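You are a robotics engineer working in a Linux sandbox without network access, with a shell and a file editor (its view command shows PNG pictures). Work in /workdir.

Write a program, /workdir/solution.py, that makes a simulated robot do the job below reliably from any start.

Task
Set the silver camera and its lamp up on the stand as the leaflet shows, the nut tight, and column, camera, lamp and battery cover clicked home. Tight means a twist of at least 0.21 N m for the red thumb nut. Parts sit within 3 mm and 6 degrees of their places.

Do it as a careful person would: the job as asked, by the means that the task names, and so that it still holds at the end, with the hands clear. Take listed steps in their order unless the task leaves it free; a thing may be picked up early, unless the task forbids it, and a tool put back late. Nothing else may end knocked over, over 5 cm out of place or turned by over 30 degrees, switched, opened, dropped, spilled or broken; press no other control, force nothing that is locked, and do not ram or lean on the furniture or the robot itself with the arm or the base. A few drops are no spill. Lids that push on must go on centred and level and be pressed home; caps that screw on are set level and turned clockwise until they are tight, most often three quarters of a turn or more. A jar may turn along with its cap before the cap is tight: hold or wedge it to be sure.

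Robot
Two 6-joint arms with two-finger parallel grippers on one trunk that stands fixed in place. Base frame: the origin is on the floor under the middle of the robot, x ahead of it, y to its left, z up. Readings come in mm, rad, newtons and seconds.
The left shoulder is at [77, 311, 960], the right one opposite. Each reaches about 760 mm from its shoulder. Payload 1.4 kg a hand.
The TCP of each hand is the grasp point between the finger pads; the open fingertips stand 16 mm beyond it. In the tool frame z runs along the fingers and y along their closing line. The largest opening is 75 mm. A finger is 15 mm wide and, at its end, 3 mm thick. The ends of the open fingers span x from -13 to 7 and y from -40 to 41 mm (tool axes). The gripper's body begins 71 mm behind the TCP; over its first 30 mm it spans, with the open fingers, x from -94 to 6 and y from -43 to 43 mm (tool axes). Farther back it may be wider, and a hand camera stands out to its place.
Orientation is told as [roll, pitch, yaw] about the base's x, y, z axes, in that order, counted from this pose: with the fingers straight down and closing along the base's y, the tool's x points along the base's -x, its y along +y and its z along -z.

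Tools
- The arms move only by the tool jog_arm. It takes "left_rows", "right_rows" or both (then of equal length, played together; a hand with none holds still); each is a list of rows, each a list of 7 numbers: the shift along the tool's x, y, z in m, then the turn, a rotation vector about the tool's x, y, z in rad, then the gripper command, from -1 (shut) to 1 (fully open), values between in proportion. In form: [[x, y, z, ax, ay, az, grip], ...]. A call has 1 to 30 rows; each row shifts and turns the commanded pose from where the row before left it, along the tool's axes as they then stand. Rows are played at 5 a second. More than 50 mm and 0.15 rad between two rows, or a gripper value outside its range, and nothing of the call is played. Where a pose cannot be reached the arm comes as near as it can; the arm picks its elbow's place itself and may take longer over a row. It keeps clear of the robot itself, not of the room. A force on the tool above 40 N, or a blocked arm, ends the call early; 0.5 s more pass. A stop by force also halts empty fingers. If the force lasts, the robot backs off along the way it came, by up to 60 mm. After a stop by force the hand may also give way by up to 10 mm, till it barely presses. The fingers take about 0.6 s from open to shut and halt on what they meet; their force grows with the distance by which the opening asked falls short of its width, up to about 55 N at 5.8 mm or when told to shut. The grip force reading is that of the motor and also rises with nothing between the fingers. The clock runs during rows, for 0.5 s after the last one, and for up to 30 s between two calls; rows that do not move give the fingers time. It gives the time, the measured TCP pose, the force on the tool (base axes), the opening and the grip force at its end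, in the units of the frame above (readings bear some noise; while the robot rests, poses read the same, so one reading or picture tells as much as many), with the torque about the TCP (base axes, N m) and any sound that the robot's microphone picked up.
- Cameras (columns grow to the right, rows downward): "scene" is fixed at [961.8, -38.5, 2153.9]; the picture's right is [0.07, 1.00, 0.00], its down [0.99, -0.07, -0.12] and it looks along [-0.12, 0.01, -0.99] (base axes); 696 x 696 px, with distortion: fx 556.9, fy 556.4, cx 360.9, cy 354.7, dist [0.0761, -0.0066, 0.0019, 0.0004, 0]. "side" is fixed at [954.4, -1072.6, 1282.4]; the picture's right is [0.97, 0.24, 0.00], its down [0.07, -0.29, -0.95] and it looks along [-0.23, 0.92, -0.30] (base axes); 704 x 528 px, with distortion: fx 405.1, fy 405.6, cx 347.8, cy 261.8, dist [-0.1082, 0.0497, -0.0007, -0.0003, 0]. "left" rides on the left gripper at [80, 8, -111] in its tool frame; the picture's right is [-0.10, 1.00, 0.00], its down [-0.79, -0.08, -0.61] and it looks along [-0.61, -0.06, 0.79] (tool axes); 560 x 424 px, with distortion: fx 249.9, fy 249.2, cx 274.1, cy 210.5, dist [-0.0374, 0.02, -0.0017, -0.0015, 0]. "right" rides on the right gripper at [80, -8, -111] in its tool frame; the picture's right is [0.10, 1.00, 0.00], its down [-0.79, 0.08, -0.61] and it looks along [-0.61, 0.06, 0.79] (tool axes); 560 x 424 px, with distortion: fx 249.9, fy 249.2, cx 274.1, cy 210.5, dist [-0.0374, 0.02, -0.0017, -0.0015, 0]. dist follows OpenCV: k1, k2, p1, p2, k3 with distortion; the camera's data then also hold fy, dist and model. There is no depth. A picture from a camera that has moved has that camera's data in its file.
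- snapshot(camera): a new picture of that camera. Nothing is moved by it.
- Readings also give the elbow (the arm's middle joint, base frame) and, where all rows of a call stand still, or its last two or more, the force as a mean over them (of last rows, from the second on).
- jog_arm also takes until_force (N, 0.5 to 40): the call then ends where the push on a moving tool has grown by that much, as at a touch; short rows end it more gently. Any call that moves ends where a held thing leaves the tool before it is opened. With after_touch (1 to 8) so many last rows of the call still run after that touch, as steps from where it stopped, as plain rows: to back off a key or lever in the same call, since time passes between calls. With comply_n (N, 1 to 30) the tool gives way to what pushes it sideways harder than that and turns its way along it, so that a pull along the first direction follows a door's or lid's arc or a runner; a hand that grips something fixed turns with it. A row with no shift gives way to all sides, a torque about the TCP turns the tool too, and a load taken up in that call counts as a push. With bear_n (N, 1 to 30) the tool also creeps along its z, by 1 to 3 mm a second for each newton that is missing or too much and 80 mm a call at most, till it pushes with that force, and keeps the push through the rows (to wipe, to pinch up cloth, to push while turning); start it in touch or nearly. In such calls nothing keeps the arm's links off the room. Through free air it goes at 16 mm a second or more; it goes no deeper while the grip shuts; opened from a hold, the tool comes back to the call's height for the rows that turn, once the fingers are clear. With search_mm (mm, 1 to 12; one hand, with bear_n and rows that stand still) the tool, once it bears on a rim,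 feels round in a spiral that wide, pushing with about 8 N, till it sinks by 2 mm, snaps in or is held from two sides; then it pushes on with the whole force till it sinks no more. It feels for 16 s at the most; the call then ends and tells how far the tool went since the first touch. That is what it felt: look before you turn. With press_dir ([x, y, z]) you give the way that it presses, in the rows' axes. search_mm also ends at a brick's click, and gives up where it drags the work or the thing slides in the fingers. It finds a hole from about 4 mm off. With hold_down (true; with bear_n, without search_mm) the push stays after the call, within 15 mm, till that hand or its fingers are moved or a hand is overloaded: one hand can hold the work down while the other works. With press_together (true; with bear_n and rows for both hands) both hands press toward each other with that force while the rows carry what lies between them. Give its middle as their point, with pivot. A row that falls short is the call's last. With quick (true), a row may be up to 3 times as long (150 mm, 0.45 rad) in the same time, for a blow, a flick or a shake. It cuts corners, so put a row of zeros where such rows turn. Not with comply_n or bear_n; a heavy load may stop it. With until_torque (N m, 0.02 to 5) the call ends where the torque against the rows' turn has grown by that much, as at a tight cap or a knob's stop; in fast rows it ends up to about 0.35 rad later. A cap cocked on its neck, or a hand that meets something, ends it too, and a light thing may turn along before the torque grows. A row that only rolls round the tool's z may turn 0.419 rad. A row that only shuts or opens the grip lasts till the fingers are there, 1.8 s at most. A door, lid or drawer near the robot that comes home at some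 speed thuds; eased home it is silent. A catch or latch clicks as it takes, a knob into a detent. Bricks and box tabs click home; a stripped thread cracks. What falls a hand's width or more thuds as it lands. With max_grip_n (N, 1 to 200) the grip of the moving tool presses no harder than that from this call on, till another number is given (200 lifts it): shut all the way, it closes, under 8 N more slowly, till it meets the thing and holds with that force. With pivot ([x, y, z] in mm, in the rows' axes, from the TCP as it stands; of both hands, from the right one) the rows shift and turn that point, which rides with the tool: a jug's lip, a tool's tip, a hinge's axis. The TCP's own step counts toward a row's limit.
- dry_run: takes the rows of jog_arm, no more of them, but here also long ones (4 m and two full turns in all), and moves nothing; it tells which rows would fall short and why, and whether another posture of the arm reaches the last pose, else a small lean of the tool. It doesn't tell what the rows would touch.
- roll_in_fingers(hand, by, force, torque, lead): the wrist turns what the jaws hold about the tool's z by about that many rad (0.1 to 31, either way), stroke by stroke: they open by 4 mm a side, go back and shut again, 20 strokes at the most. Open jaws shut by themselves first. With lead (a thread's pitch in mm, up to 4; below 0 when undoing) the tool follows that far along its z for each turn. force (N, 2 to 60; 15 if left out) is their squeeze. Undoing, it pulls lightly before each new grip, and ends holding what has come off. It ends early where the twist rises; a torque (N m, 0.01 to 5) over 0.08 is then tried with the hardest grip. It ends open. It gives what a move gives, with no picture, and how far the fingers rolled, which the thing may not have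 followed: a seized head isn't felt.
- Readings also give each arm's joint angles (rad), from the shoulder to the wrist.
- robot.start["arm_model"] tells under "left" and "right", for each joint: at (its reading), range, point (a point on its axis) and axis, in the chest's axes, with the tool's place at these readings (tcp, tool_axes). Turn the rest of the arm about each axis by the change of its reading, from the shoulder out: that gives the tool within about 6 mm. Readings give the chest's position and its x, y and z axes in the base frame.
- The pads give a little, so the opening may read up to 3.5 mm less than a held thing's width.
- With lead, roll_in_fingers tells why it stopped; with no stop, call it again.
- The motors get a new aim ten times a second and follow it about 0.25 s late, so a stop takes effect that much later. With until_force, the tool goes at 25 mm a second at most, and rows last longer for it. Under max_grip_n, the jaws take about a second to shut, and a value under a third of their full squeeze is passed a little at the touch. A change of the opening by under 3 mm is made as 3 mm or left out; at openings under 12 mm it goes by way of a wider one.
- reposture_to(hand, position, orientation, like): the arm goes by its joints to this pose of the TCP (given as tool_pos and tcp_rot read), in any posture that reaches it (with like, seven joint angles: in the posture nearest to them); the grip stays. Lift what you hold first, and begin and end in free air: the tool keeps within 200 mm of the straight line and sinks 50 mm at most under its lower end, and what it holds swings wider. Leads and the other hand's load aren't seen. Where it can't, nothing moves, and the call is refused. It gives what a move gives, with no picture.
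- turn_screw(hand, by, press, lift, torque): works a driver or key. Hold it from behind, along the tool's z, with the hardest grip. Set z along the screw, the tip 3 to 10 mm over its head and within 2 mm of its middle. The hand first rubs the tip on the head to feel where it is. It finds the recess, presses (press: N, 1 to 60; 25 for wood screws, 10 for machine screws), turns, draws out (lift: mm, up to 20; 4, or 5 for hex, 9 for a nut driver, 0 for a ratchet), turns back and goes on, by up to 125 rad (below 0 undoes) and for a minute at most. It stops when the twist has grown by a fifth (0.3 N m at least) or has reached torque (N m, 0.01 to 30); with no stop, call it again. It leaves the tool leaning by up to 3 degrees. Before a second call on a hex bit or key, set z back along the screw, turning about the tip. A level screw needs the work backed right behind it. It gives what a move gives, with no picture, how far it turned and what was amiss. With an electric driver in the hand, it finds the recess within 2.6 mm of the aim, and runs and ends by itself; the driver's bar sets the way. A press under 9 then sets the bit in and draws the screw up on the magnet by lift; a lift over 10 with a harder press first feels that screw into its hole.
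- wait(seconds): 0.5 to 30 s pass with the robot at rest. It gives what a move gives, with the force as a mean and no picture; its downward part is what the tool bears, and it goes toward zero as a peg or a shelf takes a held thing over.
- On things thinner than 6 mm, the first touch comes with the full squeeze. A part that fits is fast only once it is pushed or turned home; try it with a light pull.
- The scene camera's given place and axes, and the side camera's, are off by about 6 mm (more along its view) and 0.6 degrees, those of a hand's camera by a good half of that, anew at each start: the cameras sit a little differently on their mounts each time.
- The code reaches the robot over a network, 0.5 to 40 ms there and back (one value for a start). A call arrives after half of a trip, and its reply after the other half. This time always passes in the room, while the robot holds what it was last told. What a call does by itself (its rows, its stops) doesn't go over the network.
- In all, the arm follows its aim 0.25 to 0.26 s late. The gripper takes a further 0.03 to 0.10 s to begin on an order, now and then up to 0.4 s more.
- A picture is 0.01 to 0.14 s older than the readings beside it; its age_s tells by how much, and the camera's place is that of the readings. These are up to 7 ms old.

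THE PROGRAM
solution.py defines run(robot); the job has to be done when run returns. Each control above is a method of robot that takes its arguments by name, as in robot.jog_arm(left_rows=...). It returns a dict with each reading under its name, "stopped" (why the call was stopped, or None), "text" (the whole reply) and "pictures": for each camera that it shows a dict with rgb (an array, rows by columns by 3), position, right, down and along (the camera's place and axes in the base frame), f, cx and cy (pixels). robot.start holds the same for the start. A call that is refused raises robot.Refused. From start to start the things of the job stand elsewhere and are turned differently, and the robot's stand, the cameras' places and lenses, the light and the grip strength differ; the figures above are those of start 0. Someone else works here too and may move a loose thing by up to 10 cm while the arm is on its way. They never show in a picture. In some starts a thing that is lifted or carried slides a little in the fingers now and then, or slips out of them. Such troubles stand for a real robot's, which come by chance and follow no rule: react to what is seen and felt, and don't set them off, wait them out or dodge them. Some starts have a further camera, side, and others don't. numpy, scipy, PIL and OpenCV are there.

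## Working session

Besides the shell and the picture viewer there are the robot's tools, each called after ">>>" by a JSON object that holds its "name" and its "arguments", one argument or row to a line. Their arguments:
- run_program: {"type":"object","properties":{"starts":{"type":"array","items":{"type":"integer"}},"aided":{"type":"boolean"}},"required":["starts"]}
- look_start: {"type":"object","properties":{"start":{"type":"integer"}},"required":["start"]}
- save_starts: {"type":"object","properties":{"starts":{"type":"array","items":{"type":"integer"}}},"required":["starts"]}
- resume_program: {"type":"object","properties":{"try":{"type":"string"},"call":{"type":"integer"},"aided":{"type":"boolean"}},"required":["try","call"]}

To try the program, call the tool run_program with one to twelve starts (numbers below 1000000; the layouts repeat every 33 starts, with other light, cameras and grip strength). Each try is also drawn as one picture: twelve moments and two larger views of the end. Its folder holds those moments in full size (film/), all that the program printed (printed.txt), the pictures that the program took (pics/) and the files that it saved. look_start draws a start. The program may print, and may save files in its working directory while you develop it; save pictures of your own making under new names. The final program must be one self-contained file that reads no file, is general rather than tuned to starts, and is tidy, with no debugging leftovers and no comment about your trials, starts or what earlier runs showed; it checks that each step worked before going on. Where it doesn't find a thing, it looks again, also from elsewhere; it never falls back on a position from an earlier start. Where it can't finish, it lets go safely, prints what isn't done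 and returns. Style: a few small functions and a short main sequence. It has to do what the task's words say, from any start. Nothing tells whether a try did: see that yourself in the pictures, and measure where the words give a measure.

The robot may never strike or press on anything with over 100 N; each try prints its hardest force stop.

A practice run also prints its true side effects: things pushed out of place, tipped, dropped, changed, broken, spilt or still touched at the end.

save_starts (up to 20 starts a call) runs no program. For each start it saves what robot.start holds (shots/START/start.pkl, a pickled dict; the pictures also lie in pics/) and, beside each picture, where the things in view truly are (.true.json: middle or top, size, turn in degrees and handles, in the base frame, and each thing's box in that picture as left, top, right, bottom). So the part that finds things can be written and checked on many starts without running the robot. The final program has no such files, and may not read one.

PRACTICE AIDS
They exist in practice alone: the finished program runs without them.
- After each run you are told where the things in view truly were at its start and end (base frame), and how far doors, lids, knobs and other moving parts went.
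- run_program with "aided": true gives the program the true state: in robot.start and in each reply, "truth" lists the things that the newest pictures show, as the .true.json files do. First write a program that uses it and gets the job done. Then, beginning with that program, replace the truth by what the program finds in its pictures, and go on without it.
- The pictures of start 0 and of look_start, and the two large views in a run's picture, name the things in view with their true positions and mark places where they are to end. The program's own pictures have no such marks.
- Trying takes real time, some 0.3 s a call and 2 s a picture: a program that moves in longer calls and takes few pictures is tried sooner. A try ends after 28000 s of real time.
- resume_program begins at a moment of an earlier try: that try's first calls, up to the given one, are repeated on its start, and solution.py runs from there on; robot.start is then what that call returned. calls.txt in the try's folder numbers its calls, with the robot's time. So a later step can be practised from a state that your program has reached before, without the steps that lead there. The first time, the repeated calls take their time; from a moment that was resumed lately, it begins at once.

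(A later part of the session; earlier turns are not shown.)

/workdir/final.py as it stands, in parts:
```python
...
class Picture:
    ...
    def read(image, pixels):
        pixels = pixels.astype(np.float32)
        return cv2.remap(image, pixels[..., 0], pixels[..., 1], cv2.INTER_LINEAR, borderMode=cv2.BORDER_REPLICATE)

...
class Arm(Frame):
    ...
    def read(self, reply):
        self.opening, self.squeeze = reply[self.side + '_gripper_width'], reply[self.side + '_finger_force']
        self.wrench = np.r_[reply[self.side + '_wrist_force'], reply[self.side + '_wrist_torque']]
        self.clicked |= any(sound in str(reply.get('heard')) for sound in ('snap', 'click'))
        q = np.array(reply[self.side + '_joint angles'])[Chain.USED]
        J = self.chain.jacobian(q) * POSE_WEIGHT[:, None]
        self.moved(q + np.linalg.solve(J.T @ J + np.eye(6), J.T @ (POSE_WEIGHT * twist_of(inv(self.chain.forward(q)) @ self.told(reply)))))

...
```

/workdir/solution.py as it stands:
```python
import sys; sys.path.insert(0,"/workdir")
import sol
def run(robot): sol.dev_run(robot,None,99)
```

```bash
cd /workdir && ls && cat build.py && cat src/header.txt && wc -l src/*.py && cat tr.sh st.sh stub.sh
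```

```text
G1.pkl
G2_1.pkl
G2_2.pkl
__pycache__
ba.py
ba0.pkl
ba1.pkl
ba2_1.pkl
ba2_2.pkl
base.py
build.py
ck
det.py
dev.py
ed.py
final.py
lg.sh
m.py
mem.txt
mont.py
o1
o2
p1.py
p2.py
pics
plot.py
rect.py
runs
shapes0.py
shots
sol.py
solution.py
src
st.sh
start0
stub.sh
t.py
t1.py
t10.py
t11.py
t12.py
t13.py
t2.py
t3.py
t4.py
t5.py
t6.py
t7.py
t8.py
t9.py
tab.py
tr.sh
v
"""build.py [dev]: join the modules into solution.py, without the development logging."""
import ast,glob,sys,re
text='\n\n'.join(open(f).read().strip('\n')+'\n' for f in sorted(glob.glob('/workdir/src/[a-y]_*.py')))
def is_log(n):
    if isinstance(n,ast.Expr) and isinstance(n.value,ast.Call) and getattr(n.value.func,'id','') in('log','debug_picture'): return True
    return isinstance(n,ast.If) and not n.orelse and all(map(is_log,n.body))
drop=set()
for n in ast.walk(ast.parse(text)):
    if isinstance(n,ast.stmt) and is_log(n): drop|=set(range(n.lineno,n.end_lineno+1))
text='\n'.join(l for i,l in enumerate(text.split('\n'),1) if i not in drop).replace('; first = len(felt)','')
text=open('/workdir/src/header.txt').read()+text
names={n.id for n in ast.walk(ast.parse(text)) if isinstance(n,ast.Name)}
assert not names&{'log','sc','debug_picture','_CALLS','VERBOSE','open'},names&{'log','sc','debug_picture','_CALLS','VERBOSE','open'}
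open('/workdir/final.py','w').write(text)
if 'keep' not in sys.argv: open('/workdir/solution.py','w').write(text)
print(len(text.split('\n')),'lines')
"""Set up the photo stand as its leaflet shows.

Every part is found by fitting a model of its edges to the pictures, and one Kalman filter keeps the poses of parts,
hands and cameras together. Each part is picked up (changing hands where the reach asks for it), lined up over its
seat while the other hand's camera watches, pushed home and looked at again. The main sequence is run(), at the end.
"""
   185 src/a_geom.py
    39 src/b_hand.py
   198 src/c_vision.py
   134 src/d_parts.py
    88 src/e_chain.py
    73 src/f_belief.py
   186 src/g_arm.py
   139 src/h_find.py
   162 src/i_world.py
   161 src/j_space.py
    90 src/k_grasp.py
   194 src/l_moves.py
   145 src/m_survey.py
   204 src/n_route.py
   314 src/o_fit.py
    68 src/p_main.py
  2380 total
#!/bin/bash
# tr.sh RUN : steps and troubles
for d in /workdir/runs/$1*; do echo "# $(basename $d) $(grep REPORT $d/log.txt | cut -d' ' -f3-) $(grep 'STEP' $d/log.txt | tail -1 | awk '{print $NF"MB"}')"; awk '/==== STEP/{k=$3} /pic o/{p=$2} /TROUBLE|BLOCKED|PUSH|^STOP|^END|thud|crack/ && !/left the tool/{sub(/^ +/,""); sub(/TROUBLE (the )?/,""); print "  s"k,p,substr($0,1,90)}' $d/log.txt | head -${N:-14}; grep -A30 Traceback $d/printed.txt | grep -v '^ *[~^]*$' | tail -3 | cut -c1-160; done
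#!/bin/bash
# st.sh RUN_startS FROM_PIC TO_PIC [extra filter] : log between two pictures
awk -v a=$(printf 'o%03d' $2) -v b=$(printf 'o%03d' $3) 'p{print} $0~"pic "a{p=1} $0~"pic "b{exit}' /workdir/runs/$1*/log.txt | grep -v "^     settled\|^   go \|jog_arm ..stopped${4:+\\|$4}" | sed 's/^ *//; s/ True / T /; s/ False / F /; s/\(\.[0-9]\)[0-9][0-9]\([] ]\)/\1\2/g; s/-0\.0/0/g; s/0\.0\([] ]\)/0\1/g' | cut -c1-${W:-120}
#!/bin/bash
# stub.sh [checkpoint] : development stub
printf 'import sys; sys.path.insert(0,"/workdir")\nimport sol\ndef run(robot): sol.dev_run(robot,%s,%s)\n' "${1:-None}" "${2:-99}" > /workdir/solution.py
```

```bash
cd /workdir && cat src/p_main.py && cat sol.py
```

```text
# ---------------------------------------------------------------- the job

def move_aside(bench, part, built):
    """Move a loose part to a spot that stays free; tell whether that could be done."""
    for hold in ways_to_take(bench, part.name, part.place(), obstacles(bench, part))[:24:8]:
        spot = free_spot(bench, part, hold, built)
        if spot is not None:
            pick_up(bench, part, hold)
            put_down(bench, hold.arm, spot)
            survey(bench)
            return True
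    return False


def make_room(bench, seats):
    """Where the growing stand would shut a loose part in, move that part or its neighbour aside now."""
    require(bench.foot.known, 'the foot is not found')
    empty_hands(bench)
    loose = [seat.part for seat in seats if seat.part.known and not seat.part.parent]
    for k, part in enumerate(seat.part for seat in seats):
        def free_without(*gone):
            built = [(seat.part.shape, seat.final()) for seat in seats[:k]]
            return ways_to_take(bench, part.name, part.place(), obstacles(bench, *gone, *[seat.part for seat in seats[:k + 1]]) + built)

        if part in loose and not free_without():
            near = sorted(loose, key=lambda p: np.linalg.norm(p.centre() - part.centre()))[:3]
            any(move_aside(bench, p, [(seat.part.shape, seat.final()) for seat in seats] + [(part.shape, part.place())])
                for p in near if p is part or free_without(p))


def persist(bench, step, *arguments):
    """Try a step until it works; before each try, see what the hands hold and look for whatever is in doubt."""
    for _ in range(8):
        try:
            for arm in bench.arms:
                if arm.held:
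                    check_held(bench, arm)
            survey(bench)
            step(bench, *arguments)
            return True
        except (Trouble, bench.robot.Refused) as trouble:
            print('Trouble: %s.' % trouble)
            log('TROUBLE', trouble, 'call', _CALLS[0])
    return False


def empty_hands(bench):
    for arm in bench.arms:
        if arm.held:
            put_down(bench, arm)


def hands_off(bench):
    empty_hands(bench)
    for arm in bench.arms:
        park(bench, arm)


def run(robot):
    bench = Bench(robot)
    left = seats_of(bench.kit)
    find_scenery(bench)
    persist(bench, make_room, left)
    while left and persist(bench, fasten if left[0].part.name == 'nut' else install, left[0]):
        left.pop(0)
    with contextlib.suppress(Trouble, robot.Refused):
        hands_off(bench)
    print('Not done: %s.' % ', '.join('the ' + seat.part.name for seat in left) if left else 'The camera and its lamp are set up.')
# development harness: executed inside solution.py's namespace
import resource,glob,sys,pickle,time,json,os
for _f in sorted(glob.glob('/workdir/src/[a-y]_*.py')): exec(compile(open(_f).read(),_f,'exec'))
np.set_printoptions(precision=3,suppress=True,linewidth=220)
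_LOG=open('log.txt','w',buffering=1) if '/runs/' in os.getcwd() else sys.stdout
def log(*a): print(*[' '.join('%.*f'%(3 if abs(x).max()<.3 else 1,v) for v in x).join('[]') if isinstance(x,np.ndarray) and x.ndim==1 and len(x) else x for x in a],file=_LOG)
_N=[0]
def debug_picture(bench,pic,camera,s=2):
    _N[0]+=1; view=inv(camera.place())
    im=cv2.resize((255*(pic.rgb[:,:,::-1]/255)**.7).astype(np.uint8),None,fx=s,fy=s,interpolation=cv2.INTER_CUBIC)
    for p in bench.parts:
        l=Outline(pic,p.shape,view@p.place(),bench.occluders(camera,[p]),2.5)
        for x in l.pixels: cv2.circle(im,tuple(np.round((x*s+(s-1)/2)*8).astype(int).tolist()),5,(0,255,0),-1,cv2.LINE_AA,3)
    if camera.parent: im=im[::-1,::-1]
    if os.path.exists('/workdir/TELL'): pickle.dump((pic.rgb.astype(np.uint8),pic.K,{k:view@p.place() for k,p in bench.kit.items()}),open('o%03d.pkl'%_N[0],'wb'))
    cv2.imwrite('o%03d.jpg'%_N[0],im,[cv2.IMWRITE_JPEG_QUALITY,88]); log('  pic o%03d'%_N[0],'call',_CALLS[0])
_CALLS=[0]
class Spy:
    def __init__(s,r): s.r=r; s.start=r.start; s.Refused=r.Refused; s.last=r.start; s.truth=None
    def __getattr__(s,n):
        f=getattr(s.r,n)
        def g(**k):
            d=f(**k); _CALLS[0]+=1
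            if n=='snapshot': s.truth=d.get('truth')
            if n not in('dry_run','snapshot'):
                s.last=d
                extra=[l for l in d['text'].split('\n') if l and not l.startswith(('stops so far','time_s','left_','right_','chest','left joints allow','right joints allow'))]
                if extra and n!='snapshot': log('  [%d]'%_CALLS[0],n,extra)
            return d
        return g
NAMES={'photo stand foot':'foot','camera bracket':'bracket','green battery':'battery','amber filter':'filter','white diffuser':'diffuser','square column':'column','red thumb nut':'nut','silver camera':'camera','black photo lamp':'lamp','blue battery cover':'cover','camera parts holder':'holder'}
def truepose(t):
    n=NAMES[t['name']]; T=pose(t['centre'])@turn(Z,t['yaw'])@turn(X,t['tilt'] if t['tilt']>80 else 0)
    return T@pose(-SHAPES[n].middle)
def truth_of(s):
    out={}
    for f in glob.glob(f'/workdir/shots/{s}/pics/*.true.json'):
        for x in json.load(open(f))['things']: out[(x['name'],tuple(x['centre']))]=x
    return list(out.values())
def start_no(): return int(os.getcwd().split('start')[-1].split('_')[0])
def truth_poses(s=None):
    P={}
    for t in truth_of((start_no() if s is None else s)%33):
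        if t['name'] in NAMES: n=NAMES[t['name']]; P[n if n not in P else n+'2']=truepose(t)
    return P
def from_truth(bench,s=None):
    for k,T in truth_poses(s).items():
        p=bench.kit[k]; tl=3 if k in('filter','diffuser') else 1 if k in('column','camera') else .05
        a=adjoint(inv(T)@pose(apply(T,p.shape.middle))); p.reset(None,T,a@spread(1,1,.2,tl,tl,1)@a.T); p.known=SURE
    return bench.kit
def report(B):
    TP=truth_poses(); off=pose(TP['foot'][:3,3]-B.foot.place()[:3,3]); line='REPORT %d off %s'%(start_no(),off[:2,3].round())
    for k,p in B.kit.items():
        if p.known<SURE: line+=' %s:%s'%(k,'MR'[p.known]); continue
        best=(1e9,0,0)
        for kk,T in TP.items():
            if kk.rstrip('2')==p.name:
                for a in np.arange(0,360,{'foot':180,'cover':180,'nut':3,'battery':3}.get(p.name,360)):
                    d=np.linalg.norm(apply(off,p.centre())-apply(T,p.shape.middle)); e=np.linalg.norm(rotvec(inv(T@turn(Z,a))@p.place()))/DEG; best=min(best,(d+e,d,e))
        if best[1]>5 or best[2]>4: line+=' %s(%d,%d)'%(k,*best[1:])
    log(line,'calls',_CALLS[0],'pics',_N[0])
def sc(T): return twist_of(T)/[1,1,1,DEG,DEG,DEG]
def tool(p,az,tilt): return pose(p)@turn(Z,az)@turn(Y,-tilt)@FINGERS_DOWN
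def view_pose(t,az,tilt,dist=170,off=22):
    T=tool([0,0,0],az,tilt); a=(37.6-off)*DEG
    return pose(np.array(t)-apply(T,np.array([80,0,-111])+dist*np.array([-np.sin(a),0,np.cos(a)])))@T

class Fake:
    def __init__(s,n): s.start=pickle.load(open(f'/workdir/shots/{n}/start.pkl','rb'))
def bystanders(P):
    f=P['foot'].place()[:3,3]; out=[]
    s=Shape(); s.solid(np.concatenate([np.c_[disc(d),[z]*20] for d,z in ((300,0),(300,90),(260,140),(160,170),(40,204))])); out.append((s.done(),shift(f[0]+259,f[1]-130,760)))
    for d,h,x,y in ((220,82,25,-485),(200,40,245,185)):
        s=Shape(); s.prism(disc(d),0,h); out.append((s.done(),shift(f[0]+x,f[1]+y,760)))
    s=Shape(); s.solid(np.r_[box_corners(-220,220,-110,100,0,0),box_corners(-220,220,-10,60,275,275)]); out.append((s.done(),shift(f[0]+88,f[1]+478,760)@turn(Z,-48)))
    return out

def save(B,label,*extra):
    os.makedirs('/workdir/ck',exist_ok=True); r=B.robot
    for o in (B,*B.arms): o.robot=None
    name=os.getcwd().split('/')[-1][:3]+'_'+label
    pickle.dump((B,extra,_CALLS[0],_N[0]),open(f'/workdir/ck/{name}.pkl','wb')); log('CHECKPOINT',name,'call',_CALLS[0])
    for o in (B,*B.arms): o.robot=r
def load(robot,name):
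    B,extra,_CALLS[0],_N[0]=pickle.load(open(f'/workdir/ck/{name}.pkl','rb'))
    for o in (B,*B.arms): o.robot=robot
    for p in B.kit.values(): p.shape=SHAPES[p.name]; p.kind=getattr(p,'kind',KINDS[p.name]); p.handled=getattr(p,'handled',False)
    for s in extra[0]: s.guided=s.part.name!='cover'
    return (B,*extra)
def dev_run(robot,resume=None,last=99):
    robot=Spy(robot)
    if resume: B,seats,k0=load(robot,resume)
    else:
        B=Bench(robot); seats=seats_of(B.kit); k0=-1; find_scenery(B); survey(B); report(B)
    steps=[(install,seat) for seat in seats]; steps.insert(3,(fasten,seats[2]))
    for k in range(k0,min(len(steps),last+1)):
        if k>k0 or not resume: save(B,'%d_%d'%(start_no(),k),seats,k)
        log('==== STEP',k,'call',_CALLS[0],time.strftime('%X'),'MB',resource.getrusage(0).ru_maxrss//1024)
        if not persist(B,*(steps[k] if k>=0 else (make_room,seats))): print('GAVE UP at step',k); break
    with contextlib.suppress(Trouble): hands_off(B)
    log('END call',_CALLS[0],time.strftime('%X'))
VERBOSE=False
def tell(B,seat,label):
    B.robot.snapshot(camera='scene'); t={NAMES.get(x['name']):x for x in (B.robot.truth or [])}
    if seat.part.name in t and seat.base.name in t:
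        a,b=t[seat.part.name],t[seat.base.name]; d=turn(Z,-b['yaw'])[:3,:3]@(np.array(a['centre'])-b['centre'])+seat.base.shape.middle-apply(seat.T,seat.part.shape.middle)
        log('  TRUTH',label,inv(seat.T)[:3,:3]@d,'yaw',a['yaw']-b['yaw'],'tilt',a['tilt'],'| believed',sc(inv(seat.place())@seat.part.place()))
if os.path.exists('/workdir/TELL'):
    _sd,_lu=slide_down,line_up
    def slide_down(arm,seat,h):
        r=_sd(arm,seat,h); tell(_B[0],seat,'slid'); return r
    def line_up(B,arm,seat,h,look):
        _B[:]=[B]; r=_lu(B,arm,seat,h,look)
        if look: tell(B,seat,'lined')
        return r
    _B=[]
```

```bash
cd /workdir && python build.py && python -c "import ast;ast.parse(open('solution.py').read())" && cp solution.py built_v1.py && grep -c "seated battery" runs/058_start80*/log.txt runs/058_start82*/log.txt
```

```text
2390 lines
runs/058_start80/log.txt:2
runs/058_start82/log.txt:2
```

>>> {"name": "run_program", "arguments": {
  "starts": [88,89,91,92,93,94]
}}

```text
start 88: the program ran to its end; ended at 1547 s after 921 calls; force stops 0; side effects: none; picture: runs/059_start88/film.png
truly, at the start (base frame, mm): photo stand foot middle [403.0, -15.0, 782.0], turned -98.0 degrees; camera bracket middle [278.0, 28.0, 782.0], turned -96.0 degrees; green battery middle [246.0, -100.0, 785.0], turned -129.0 degrees; green battery middle [461.0, -183.0, 785.0], turned 12.0 degrees; amber filter middle [289.0, -186.0, 807.0], turned -97.0 degrees; white diffuser middle [281.0, -276.0, 816.0], turned -97.0 degrees; square column middle [372.0, -182.0, 831.0], turned -97.0 degrees; red thumb nut middle [356.0, 118.0, 768.0], turned -49.0 degrees; silver camera middle [453.0, 187.0, 790.0], turned -82.0 degrees; black photo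 lamp middle [263.0, 186.0, 795.0], turned -96.0 degrees; blue battery cover middle [251.0, 292.0, 766.0], turned -91.0 degrees; bracket rest middle [278.0, 28.0, 767.0], turned -96.0 degrees; blue washing bowl middle [440.0, -480.0, 801.0], turned 0.0 degrees; camera parts holder middle [319.0, -236.0, 771.0], turned -97.0 degrees; side plate middle [660.0, 190.0, 789.0], turned -25.0 degrees; side plate middle [660.0, 190.0, 782.0], turned 2.0 degrees
truly, at the end (base frame, mm): photo stand foot middle [403.0, -15.0, 782.0], turned -99.0 degrees; camera bracket middle [403.0, -15.0, 891.0], turned -97.0 degrees; green battery middle [397.0, -60.0, 944.0], turned 156.0 degrees; green battery middle [393.0, -89.0, 944.0], turned 19.0 degrees; amber filter middle [375.0, -71.0, 938.0], turned 82.0 degrees; white diffuser middle [367.0, -71.0, 946.0], turned -97.0 degrees; square column middle [403.0, -15.0, 837.0], turned -98.0 degrees; red thumb nut middle [403.0, -15.0, 900.0], turned 28.0 degrees; silver camera middle [405.0, 54.0, 921.0], turned -99.0 degrees; black photo lamp middle [386.0, -73.0, 926.0], turned -97.0 degrees; blue battery cover middle [395.0, -74.0, 968.0], turned -97.0 degrees; camera parts holder middle [319.0, -236.0, 771.0], turned -97.0 degrees; photo stand leaflet middle [505.0, 478.0, 893.0], turned -48.0 degrees; blue washing bowl middle [440.0, -480.0, 801.0], turned 0.0 degrees; bracket rest middle [278.0, 28.0, 767.0], turned -96.0 degrees
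The camera and its lamp are set up.

start 89: the program ran to its end; ended at 1535 s after 920 calls; force stops 0; side effects: none; picture: runs/059_start89/film.png
truly, at the start (base frame, mm): photo stand foot middle [529.0, -6.0, 782.0], turned -87.0 degrees; camera bracket middle [404.0, 60.0, 782.0], turned -95.0 degrees; green battery middle [438.0, -68.0, 785.0], turned 130.0 degrees; green battery middle [567.0, -242.0, 785.0], turned 34.0 degrees; amber filter middle [381.0, -183.0, 807.0], turned -81.0 degrees; white diffuser middle [398.0, -271.0, 816.0], turned -81.0 degrees; square column middle [459.0, -155.0, 831.0], turned -81.0 degrees; red thumb nut middle [487.0, 144.0, 768.0], turned 84.0 degrees; silver camera middle [575.0, 207.0, 790.0], turned -87.0 degrees; black photo lamp middle [459.0, 239.0, 795.0], turned -90.0 degrees; blue battery cover middle [360.0, 283.0, 766.0], turned 90.0 degrees; camera parts holder middle [424.0, -222.0, 771.0], turned -81.0 degrees; bracket rest middle [397.0, 70.0, 767.0], turned -89.0 degrees; photo stand leaflet middle [605.0, 478.0, 893.0], turned -48.0 degrees
truly, at the end (base frame, mm): photo stand foot middle [529.0, -6.0, 782.0], turned -87.0 degrees; camera bracket middle [529.0, -6.0, 891.0], turned -85.0 degrees; green battery middle [533.0, -50.0, 944.0], turned 108.0 degrees; amber filter middle [514.0, -68.0, 938.0], turned -85.0 degrees; white diffuser middle [506.0, -69.0, 946.0], turned -85.0 degrees; square column middle [529.0, -6.0, 837.0], turned -87.0 degrees; red thumb nut middle [529.0, -6.0, 900.0], turned 10.0 degrees; silver camera middle [516.0, 61.0, 921.0], turned -85.0 degrees; black photo lamp middle [525.0, -67.0, 926.0], turned -85.0 degrees; blue battery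 cover middle [534.0, -66.0, 968.0], turned 95.0 degrees; camera parts holder middle [424.0, -222.0, 771.0], turned -81.0 degrees; blue washing bowl middle [540.0, -480.0, 801.0], turned 0.0 degrees; photo stand leaflet middle [605.0, 478.0, 893.0], turned -48.0 degrees; bracket rest middle [397.0, 70.0, 767.0], turned -89.0 degrees
The camera and its lamp are set up.

start 91: the program ran to its end; ended at 2376 s after 1328 calls; force stops 0; side effects: none; picture: runs/059_start91/film.png
truly, at the start (base frame, mm): photo stand foot middle [509.0, 48.0, 782.0], turned -80.0 degrees; camera bracket middle [364.0, 98.0, 782.0], turned -90.0 degrees; green battery middle [358.0, -226.0, 785.0], turned -69.0 degrees; green battery middle [551.0, -75.0, 785.0], turned -122.0 degrees; amber filter middle [420.0, -162.0, 807.0], turned -87.0 degrees; white diffuser middle [428.0, -252.0, 816.0], turned -87.0 degrees; square column middle [501.0, -143.0, 831.0], turned -87.0 degrees; red thumb nut middle [374.0, 238.0, 768.0], turned -38.0 degrees; silver camera middle [575.0, 233.0, 782.0], turned -89.0 degrees; black photo lamp middle [481.0, 205.0, 784.0], turned 10.0 degrees; blue battery cover middle [353.0, 383.0, 766.0], turned 74.0 degrees; blue washing bowl middle [540.0, -430.0, 801.0], turned 0.0 degrees; camera parts holder middle [459.0, -205.0, 771.0], turned -87.0 degrees; photo stand leaflet middle [605.0, 528.0, 893.0], turned -48.0 degrees; bracket rest middle [364.0, 98.0, 767.0], turned -90.0 degrees
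truly, at the end (base frame, mm): photo stand foot middle [508.0, 48.0, 782.0], turned -80.0 degrees; camera bracket middle [508.0, 48.0, 891.0], turned -80.0 degrees; green battery middle [522.0, -25.0, 944.0], turned -48.0 degrees; green battery middle [517.0, 4.0, 944.0], turned 166.0 degrees; amber filter middle [499.0, -14.0, 938.0], turned -80.0 degrees; white diffuser middle [491.0, -16.0, 946.0], turned -80.0 degrees; square column middle [508.0, 48.0, 837.0], turned -80.0 degrees; red thumb nut middle [508.0, 48.0, 900.0], turned -105.0 degrees; silver camera middle [489.0, 114.0, 921.0], turned -82.0 degrees; black photo lamp middle [510.0, -12.0, 926.0], turned -80.0 degrees; blue battery cover middle [519.0, -11.0, 968.0], turned 100.0 degrees; camera parts holder middle [458.0, -204.0, 771.0], turned -87.0 degrees; blue washing bowl middle [540.0, -430.0, 801.0], turned 0.0 degrees; bracket rest middle [364.0, 98.0, 767.0], turned -90.0 degrees; photo stand leaflet middle [605.0, 528.0, 893.0], turned -48.0 degrees
Trouble: the battery is not seen where it was.
Trouble: the battery is held awkwardly.
Trouble: no way to bring the camera to its place.
Trouble: no way to bring the camera to its place.
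Trouble: no way to bring the camera to its place.
Trouble: no way to bring the camera to its place.
Trouble: no way to bring the camera to its place.
Trouble: no way to bring the camera to its place.
Trouble: the camera does not go in.
The camera and its lamp are set up.

start 92: the program ran to its end; ended at 1284 s after 737 calls; force stops 0; side effects: none; picture: runs/059_start92/film.png
truly, at the start (base frame, mm): photo stand foot middle [517.0, -10.0, 782.0], turned -100.0 degrees; camera bracket middle [402.0, -19.0, 782.0], turned -88.0 degrees; green battery middle [348.0, -301.0, 785.0], turned 122.0 degrees; green battery middle [584.0, -293.0, 785.0], turned 122.0 degrees; amber filter middle [393.0, -195.0, 807.0], turned -91.0 degrees; white diffuser middle [395.0, -285.0, 816.0], turned -91.0 degrees; square column middle [474.0, -180.0, 831.0], turned -91.0 degrees; red thumb nut middle [350.0, 317.0, 768.0], turned -133.0 degrees; silver camera middle [556.0, 170.0, 782.0], turned 89.0 degrees; black photo lamp middle [459.0, 157.0, 784.0], turned 121.0 degrees; blue battery cover middle [366.0, 174.0, 766.0], turned -75.0 degrees; camera parts holder middle [429.0, -240.0, 771.0], turned -91.0 degrees; bracket rest middle [402.0, -19.0, 767.0], turned -88.0 degrees; photo stand leaflet middle [605.0, 478.0, 893.0], turned -48.0 degrees
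truly, at the end (base frame, mm): photo stand foot middle [517.0, -10.0, 782.0], turned -100.0 degrees; camera bracket middle [517.0, -10.0, 891.0], turned -103.0 degrees; green battery middle [500.0, -83.0, 944.0], turned 133.0 degrees; green battery middle [584.0, -293.0, 785.0], turned 122.0 degrees; amber filter middle [394.0, -195.0, 807.0], turned -91.0 degrees; white diffuser middle [395.0, -285.0, 816.0], turned -91.0 degrees; square column middle [517.0, -10.0, 837.0], turned -100.0 degrees; red thumb nut middle [517.0, -10.0, 900.0], turned 127.0 degrees; silver camera middle [556.0, 170.0, 782.0], turned 89.0 degrees; black photo lamp middle [495.0, -67.0, 926.0], turned -102.0 degrees; blue battery cover middle [366.0, 174.0, 766.0], turned -75.0 degrees; camera parts holder middle [429.0, -240.0, 771.0], turned -91.0 degrees; blue washing bowl middle [540.0, -480.0, 801.0], turned 0.0 degrees; photo stand leaflet middle [605.0, 478.0, 893.0], turned -48.0 degrees
Trouble: the fingers do not get round the nut.
Trouble: no way to bring the battery to its place.
Trouble: no way to bring the battery to its place.
Trouble: no way to bring the battery to its place.
Trouble: no way to bring the battery to its place.
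Trouble: no way to bring the battery to its place.
Trouble: no way to bring the battery to its place.
Trouble: no way to bring the battery to its place.
Trouble: no way to bring the battery to its place.
Not done: the battery, the cover, the filter, the diffuser, the camera.

start 93: the program ran to its end; ended at 2188 s after 1202 calls; force stops 0; side effects: none; picture: runs/059_start93/film.png
truly, at the start (base frame, mm): photo stand foot middle [534.0, -15.0, 782.0], turned -81.0 degrees; camera bracket middle [368.0, 16.0, 782.0], turned -93.0 degrees; green battery middle [515.0, -343.0, 785.0], turned -153.0 degrees; green battery middle [592.0, -289.0, 785.0], turned -6.0 degrees; amber filter middle [405.0, -180.0, 807.0], turned -90.0 degrees; white diffuser middle [408.0, -270.0, 816.0], turned -90.0 degrees; square column middle [486.0, -165.0, 831.0], turned -90.0 degrees; red thumb nut middle [358.0, 192.0, 768.0], turned -137.0 degrees; silver camera middle [532.0, 168.0, 782.0], turned 1.0 degrees; black photo lamp middle [435.0, 233.0, 795.0], turned -101.0 degrees; blue battery cover middle [354.0, 363.0, 766.0], turned 96.0 degrees; photo stand leaflet middle [605.0, 478.0, 893.0], turned -48.0 degrees; blue washing bowl middle [540.0, -480.0, 801.0], turned 0.0 degrees; camera parts holder middle [441.0, -225.0, 771.0], turned -90.0 degrees
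truly, at the end (base frame, mm): photo stand foot middle [534.0, -15.0, 782.0], turned -81.0 degrees; camera bracket middle [534.0, -15.0, 891.0], turned -82.0 degrees; green battery middle [515.0, -343.0, 785.0], turned -153.0 degrees; green battery middle [544.0, -89.0, 944.0], turned 65.0 degrees; amber filter middle [405.0, -180.0, 807.0], turned -90.0 degrees; white diffuser middle [408.0, -270.0, 816.0], turned -90.0 degrees; square column middle [534.0, -15.0, 837.0], turned -81.0 degrees; red thumb nut middle [534.0, -15.0, 900.0], turned -160.0 degrees; silver camera middle [532.0, 168.0, 782.0], turned 1.0 degrees; black photo lamp middle [533.0, -76.0, 926.0], turned -82.0 degrees; blue battery cover middle [354.0, 363.0, 766.0], turned 96.0 degrees; camera parts holder middle [441.0, -225.0, 771.0], turned -90.0 degrees; blue washing bowl middle [540.0, -480.0, 801.0], turned 0.0 degrees; photo stand leaflet middle [605.0, 478.0, 893.0], turned -48.0 degrees; bracket rest middle [368.0, 16.0, 767.0], turned -93.0 degrees
Trouble: the battery is not seen where it was.
Trouble: the battery is not found.
Trouble: the battery is not found.
Trouble: the battery is not found.
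Trouble: the battery is not found.
Trouble: the battery is not found.
Trouble: the battery is not found.
Trouble: the battery is not found.
Trouble: the battery is not found.
Not done: the battery, the cover, the filter, the diffuser, the camera.

start 94: the program ran to its end; ended at 1600 s after 933 calls; force stops 0; side effects: none; picture: runs/059_start94/film.png
truly, at the start (base frame, mm): photo stand foot middle [480.0, -97.0, 782.0], turned -90.0 degrees; camera bracket middle [365.0, -55.0, 780.0], turned 82.0 degrees; green battery middle [527.0, -232.0, 785.0], turned 5.0 degrees; green battery middle [398.0, -204.0, 785.0], turned -98.0 degrees; amber filter middle [361.0, -299.0, 807.0], turned -89.0 degrees; white diffuser middle [366.0, -389.0, 816.0], turned -89.0 degrees; square column middle [442.0, -282.0, 831.0], turned -89.0 degrees; red thumb nut middle [283.0, -81.0, 768.0], turned 162.0 degrees; silver camera middle [527.0, 87.0, 782.0], turned 87.0 degrees; black photo lamp middle [396.0, 123.0, 795.0], turned -92.0 degrees; blue battery cover middle [317.0, 89.0, 766.0], turned 166.0 degrees; camera parts holder middle [398.0, -343.0, 771.0], turned -89.0 degrees; bracket rest middle [346.0, -101.0, 767.0], turned -88.0 degrees; blue washing bowl middle [490.0, -580.0, 801.0], turned 0.0 degrees; glass cake dome middle [720.0, -230.0, 862.0], turned 0.0 degrees; photo stand leaflet middle [555.0, 378.0, 893.0], turned -48.0 degrees
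truly, at the end (base frame, mm): photo stand foot middle [480.0, -97.0, 782.0], turned -90.0 degrees; camera bracket middle [480.0, -97.0, 891.0], turned -89.0 degrees; green battery middle [481.0, -172.0, 944.0], turned 19.0 degrees; green battery middle [481.0, -142.0, 944.0], turned -55.0 degrees; amber filter middle [461.0, -158.0, 938.0], turned -89.0 degrees; white diffuser middle [453.0, -158.0, 946.0], turned -89.0 degrees; square column middle [480.0, -97.0, 837.0], turned -91.0 degrees; red thumb nut middle [480.0, -97.0, 900.0], turned 49.0 degrees; silver camera middle [471.0, -29.0, 921.0], turned -89.0 degrees; black photo lamp middle [472.0, -157.0, 926.0], turned -89.0 degrees; blue battery cover middle [481.0, -157.0, 968.0], turned 91.0 degrees; camera parts holder middle [398.0, -343.0, 771.0], turned -89.0 degrees; photo stand leaflet middle [555.0, 378.0, 893.0], turned -48.0 degrees; bracket rest middle [346.0, -101.0, 767.0], turned -88.0 degrees; blue washing bowl middle [490.0, -580.0, 801.0], turned 0.0 degrees
The camera and its lamp are set up.
```

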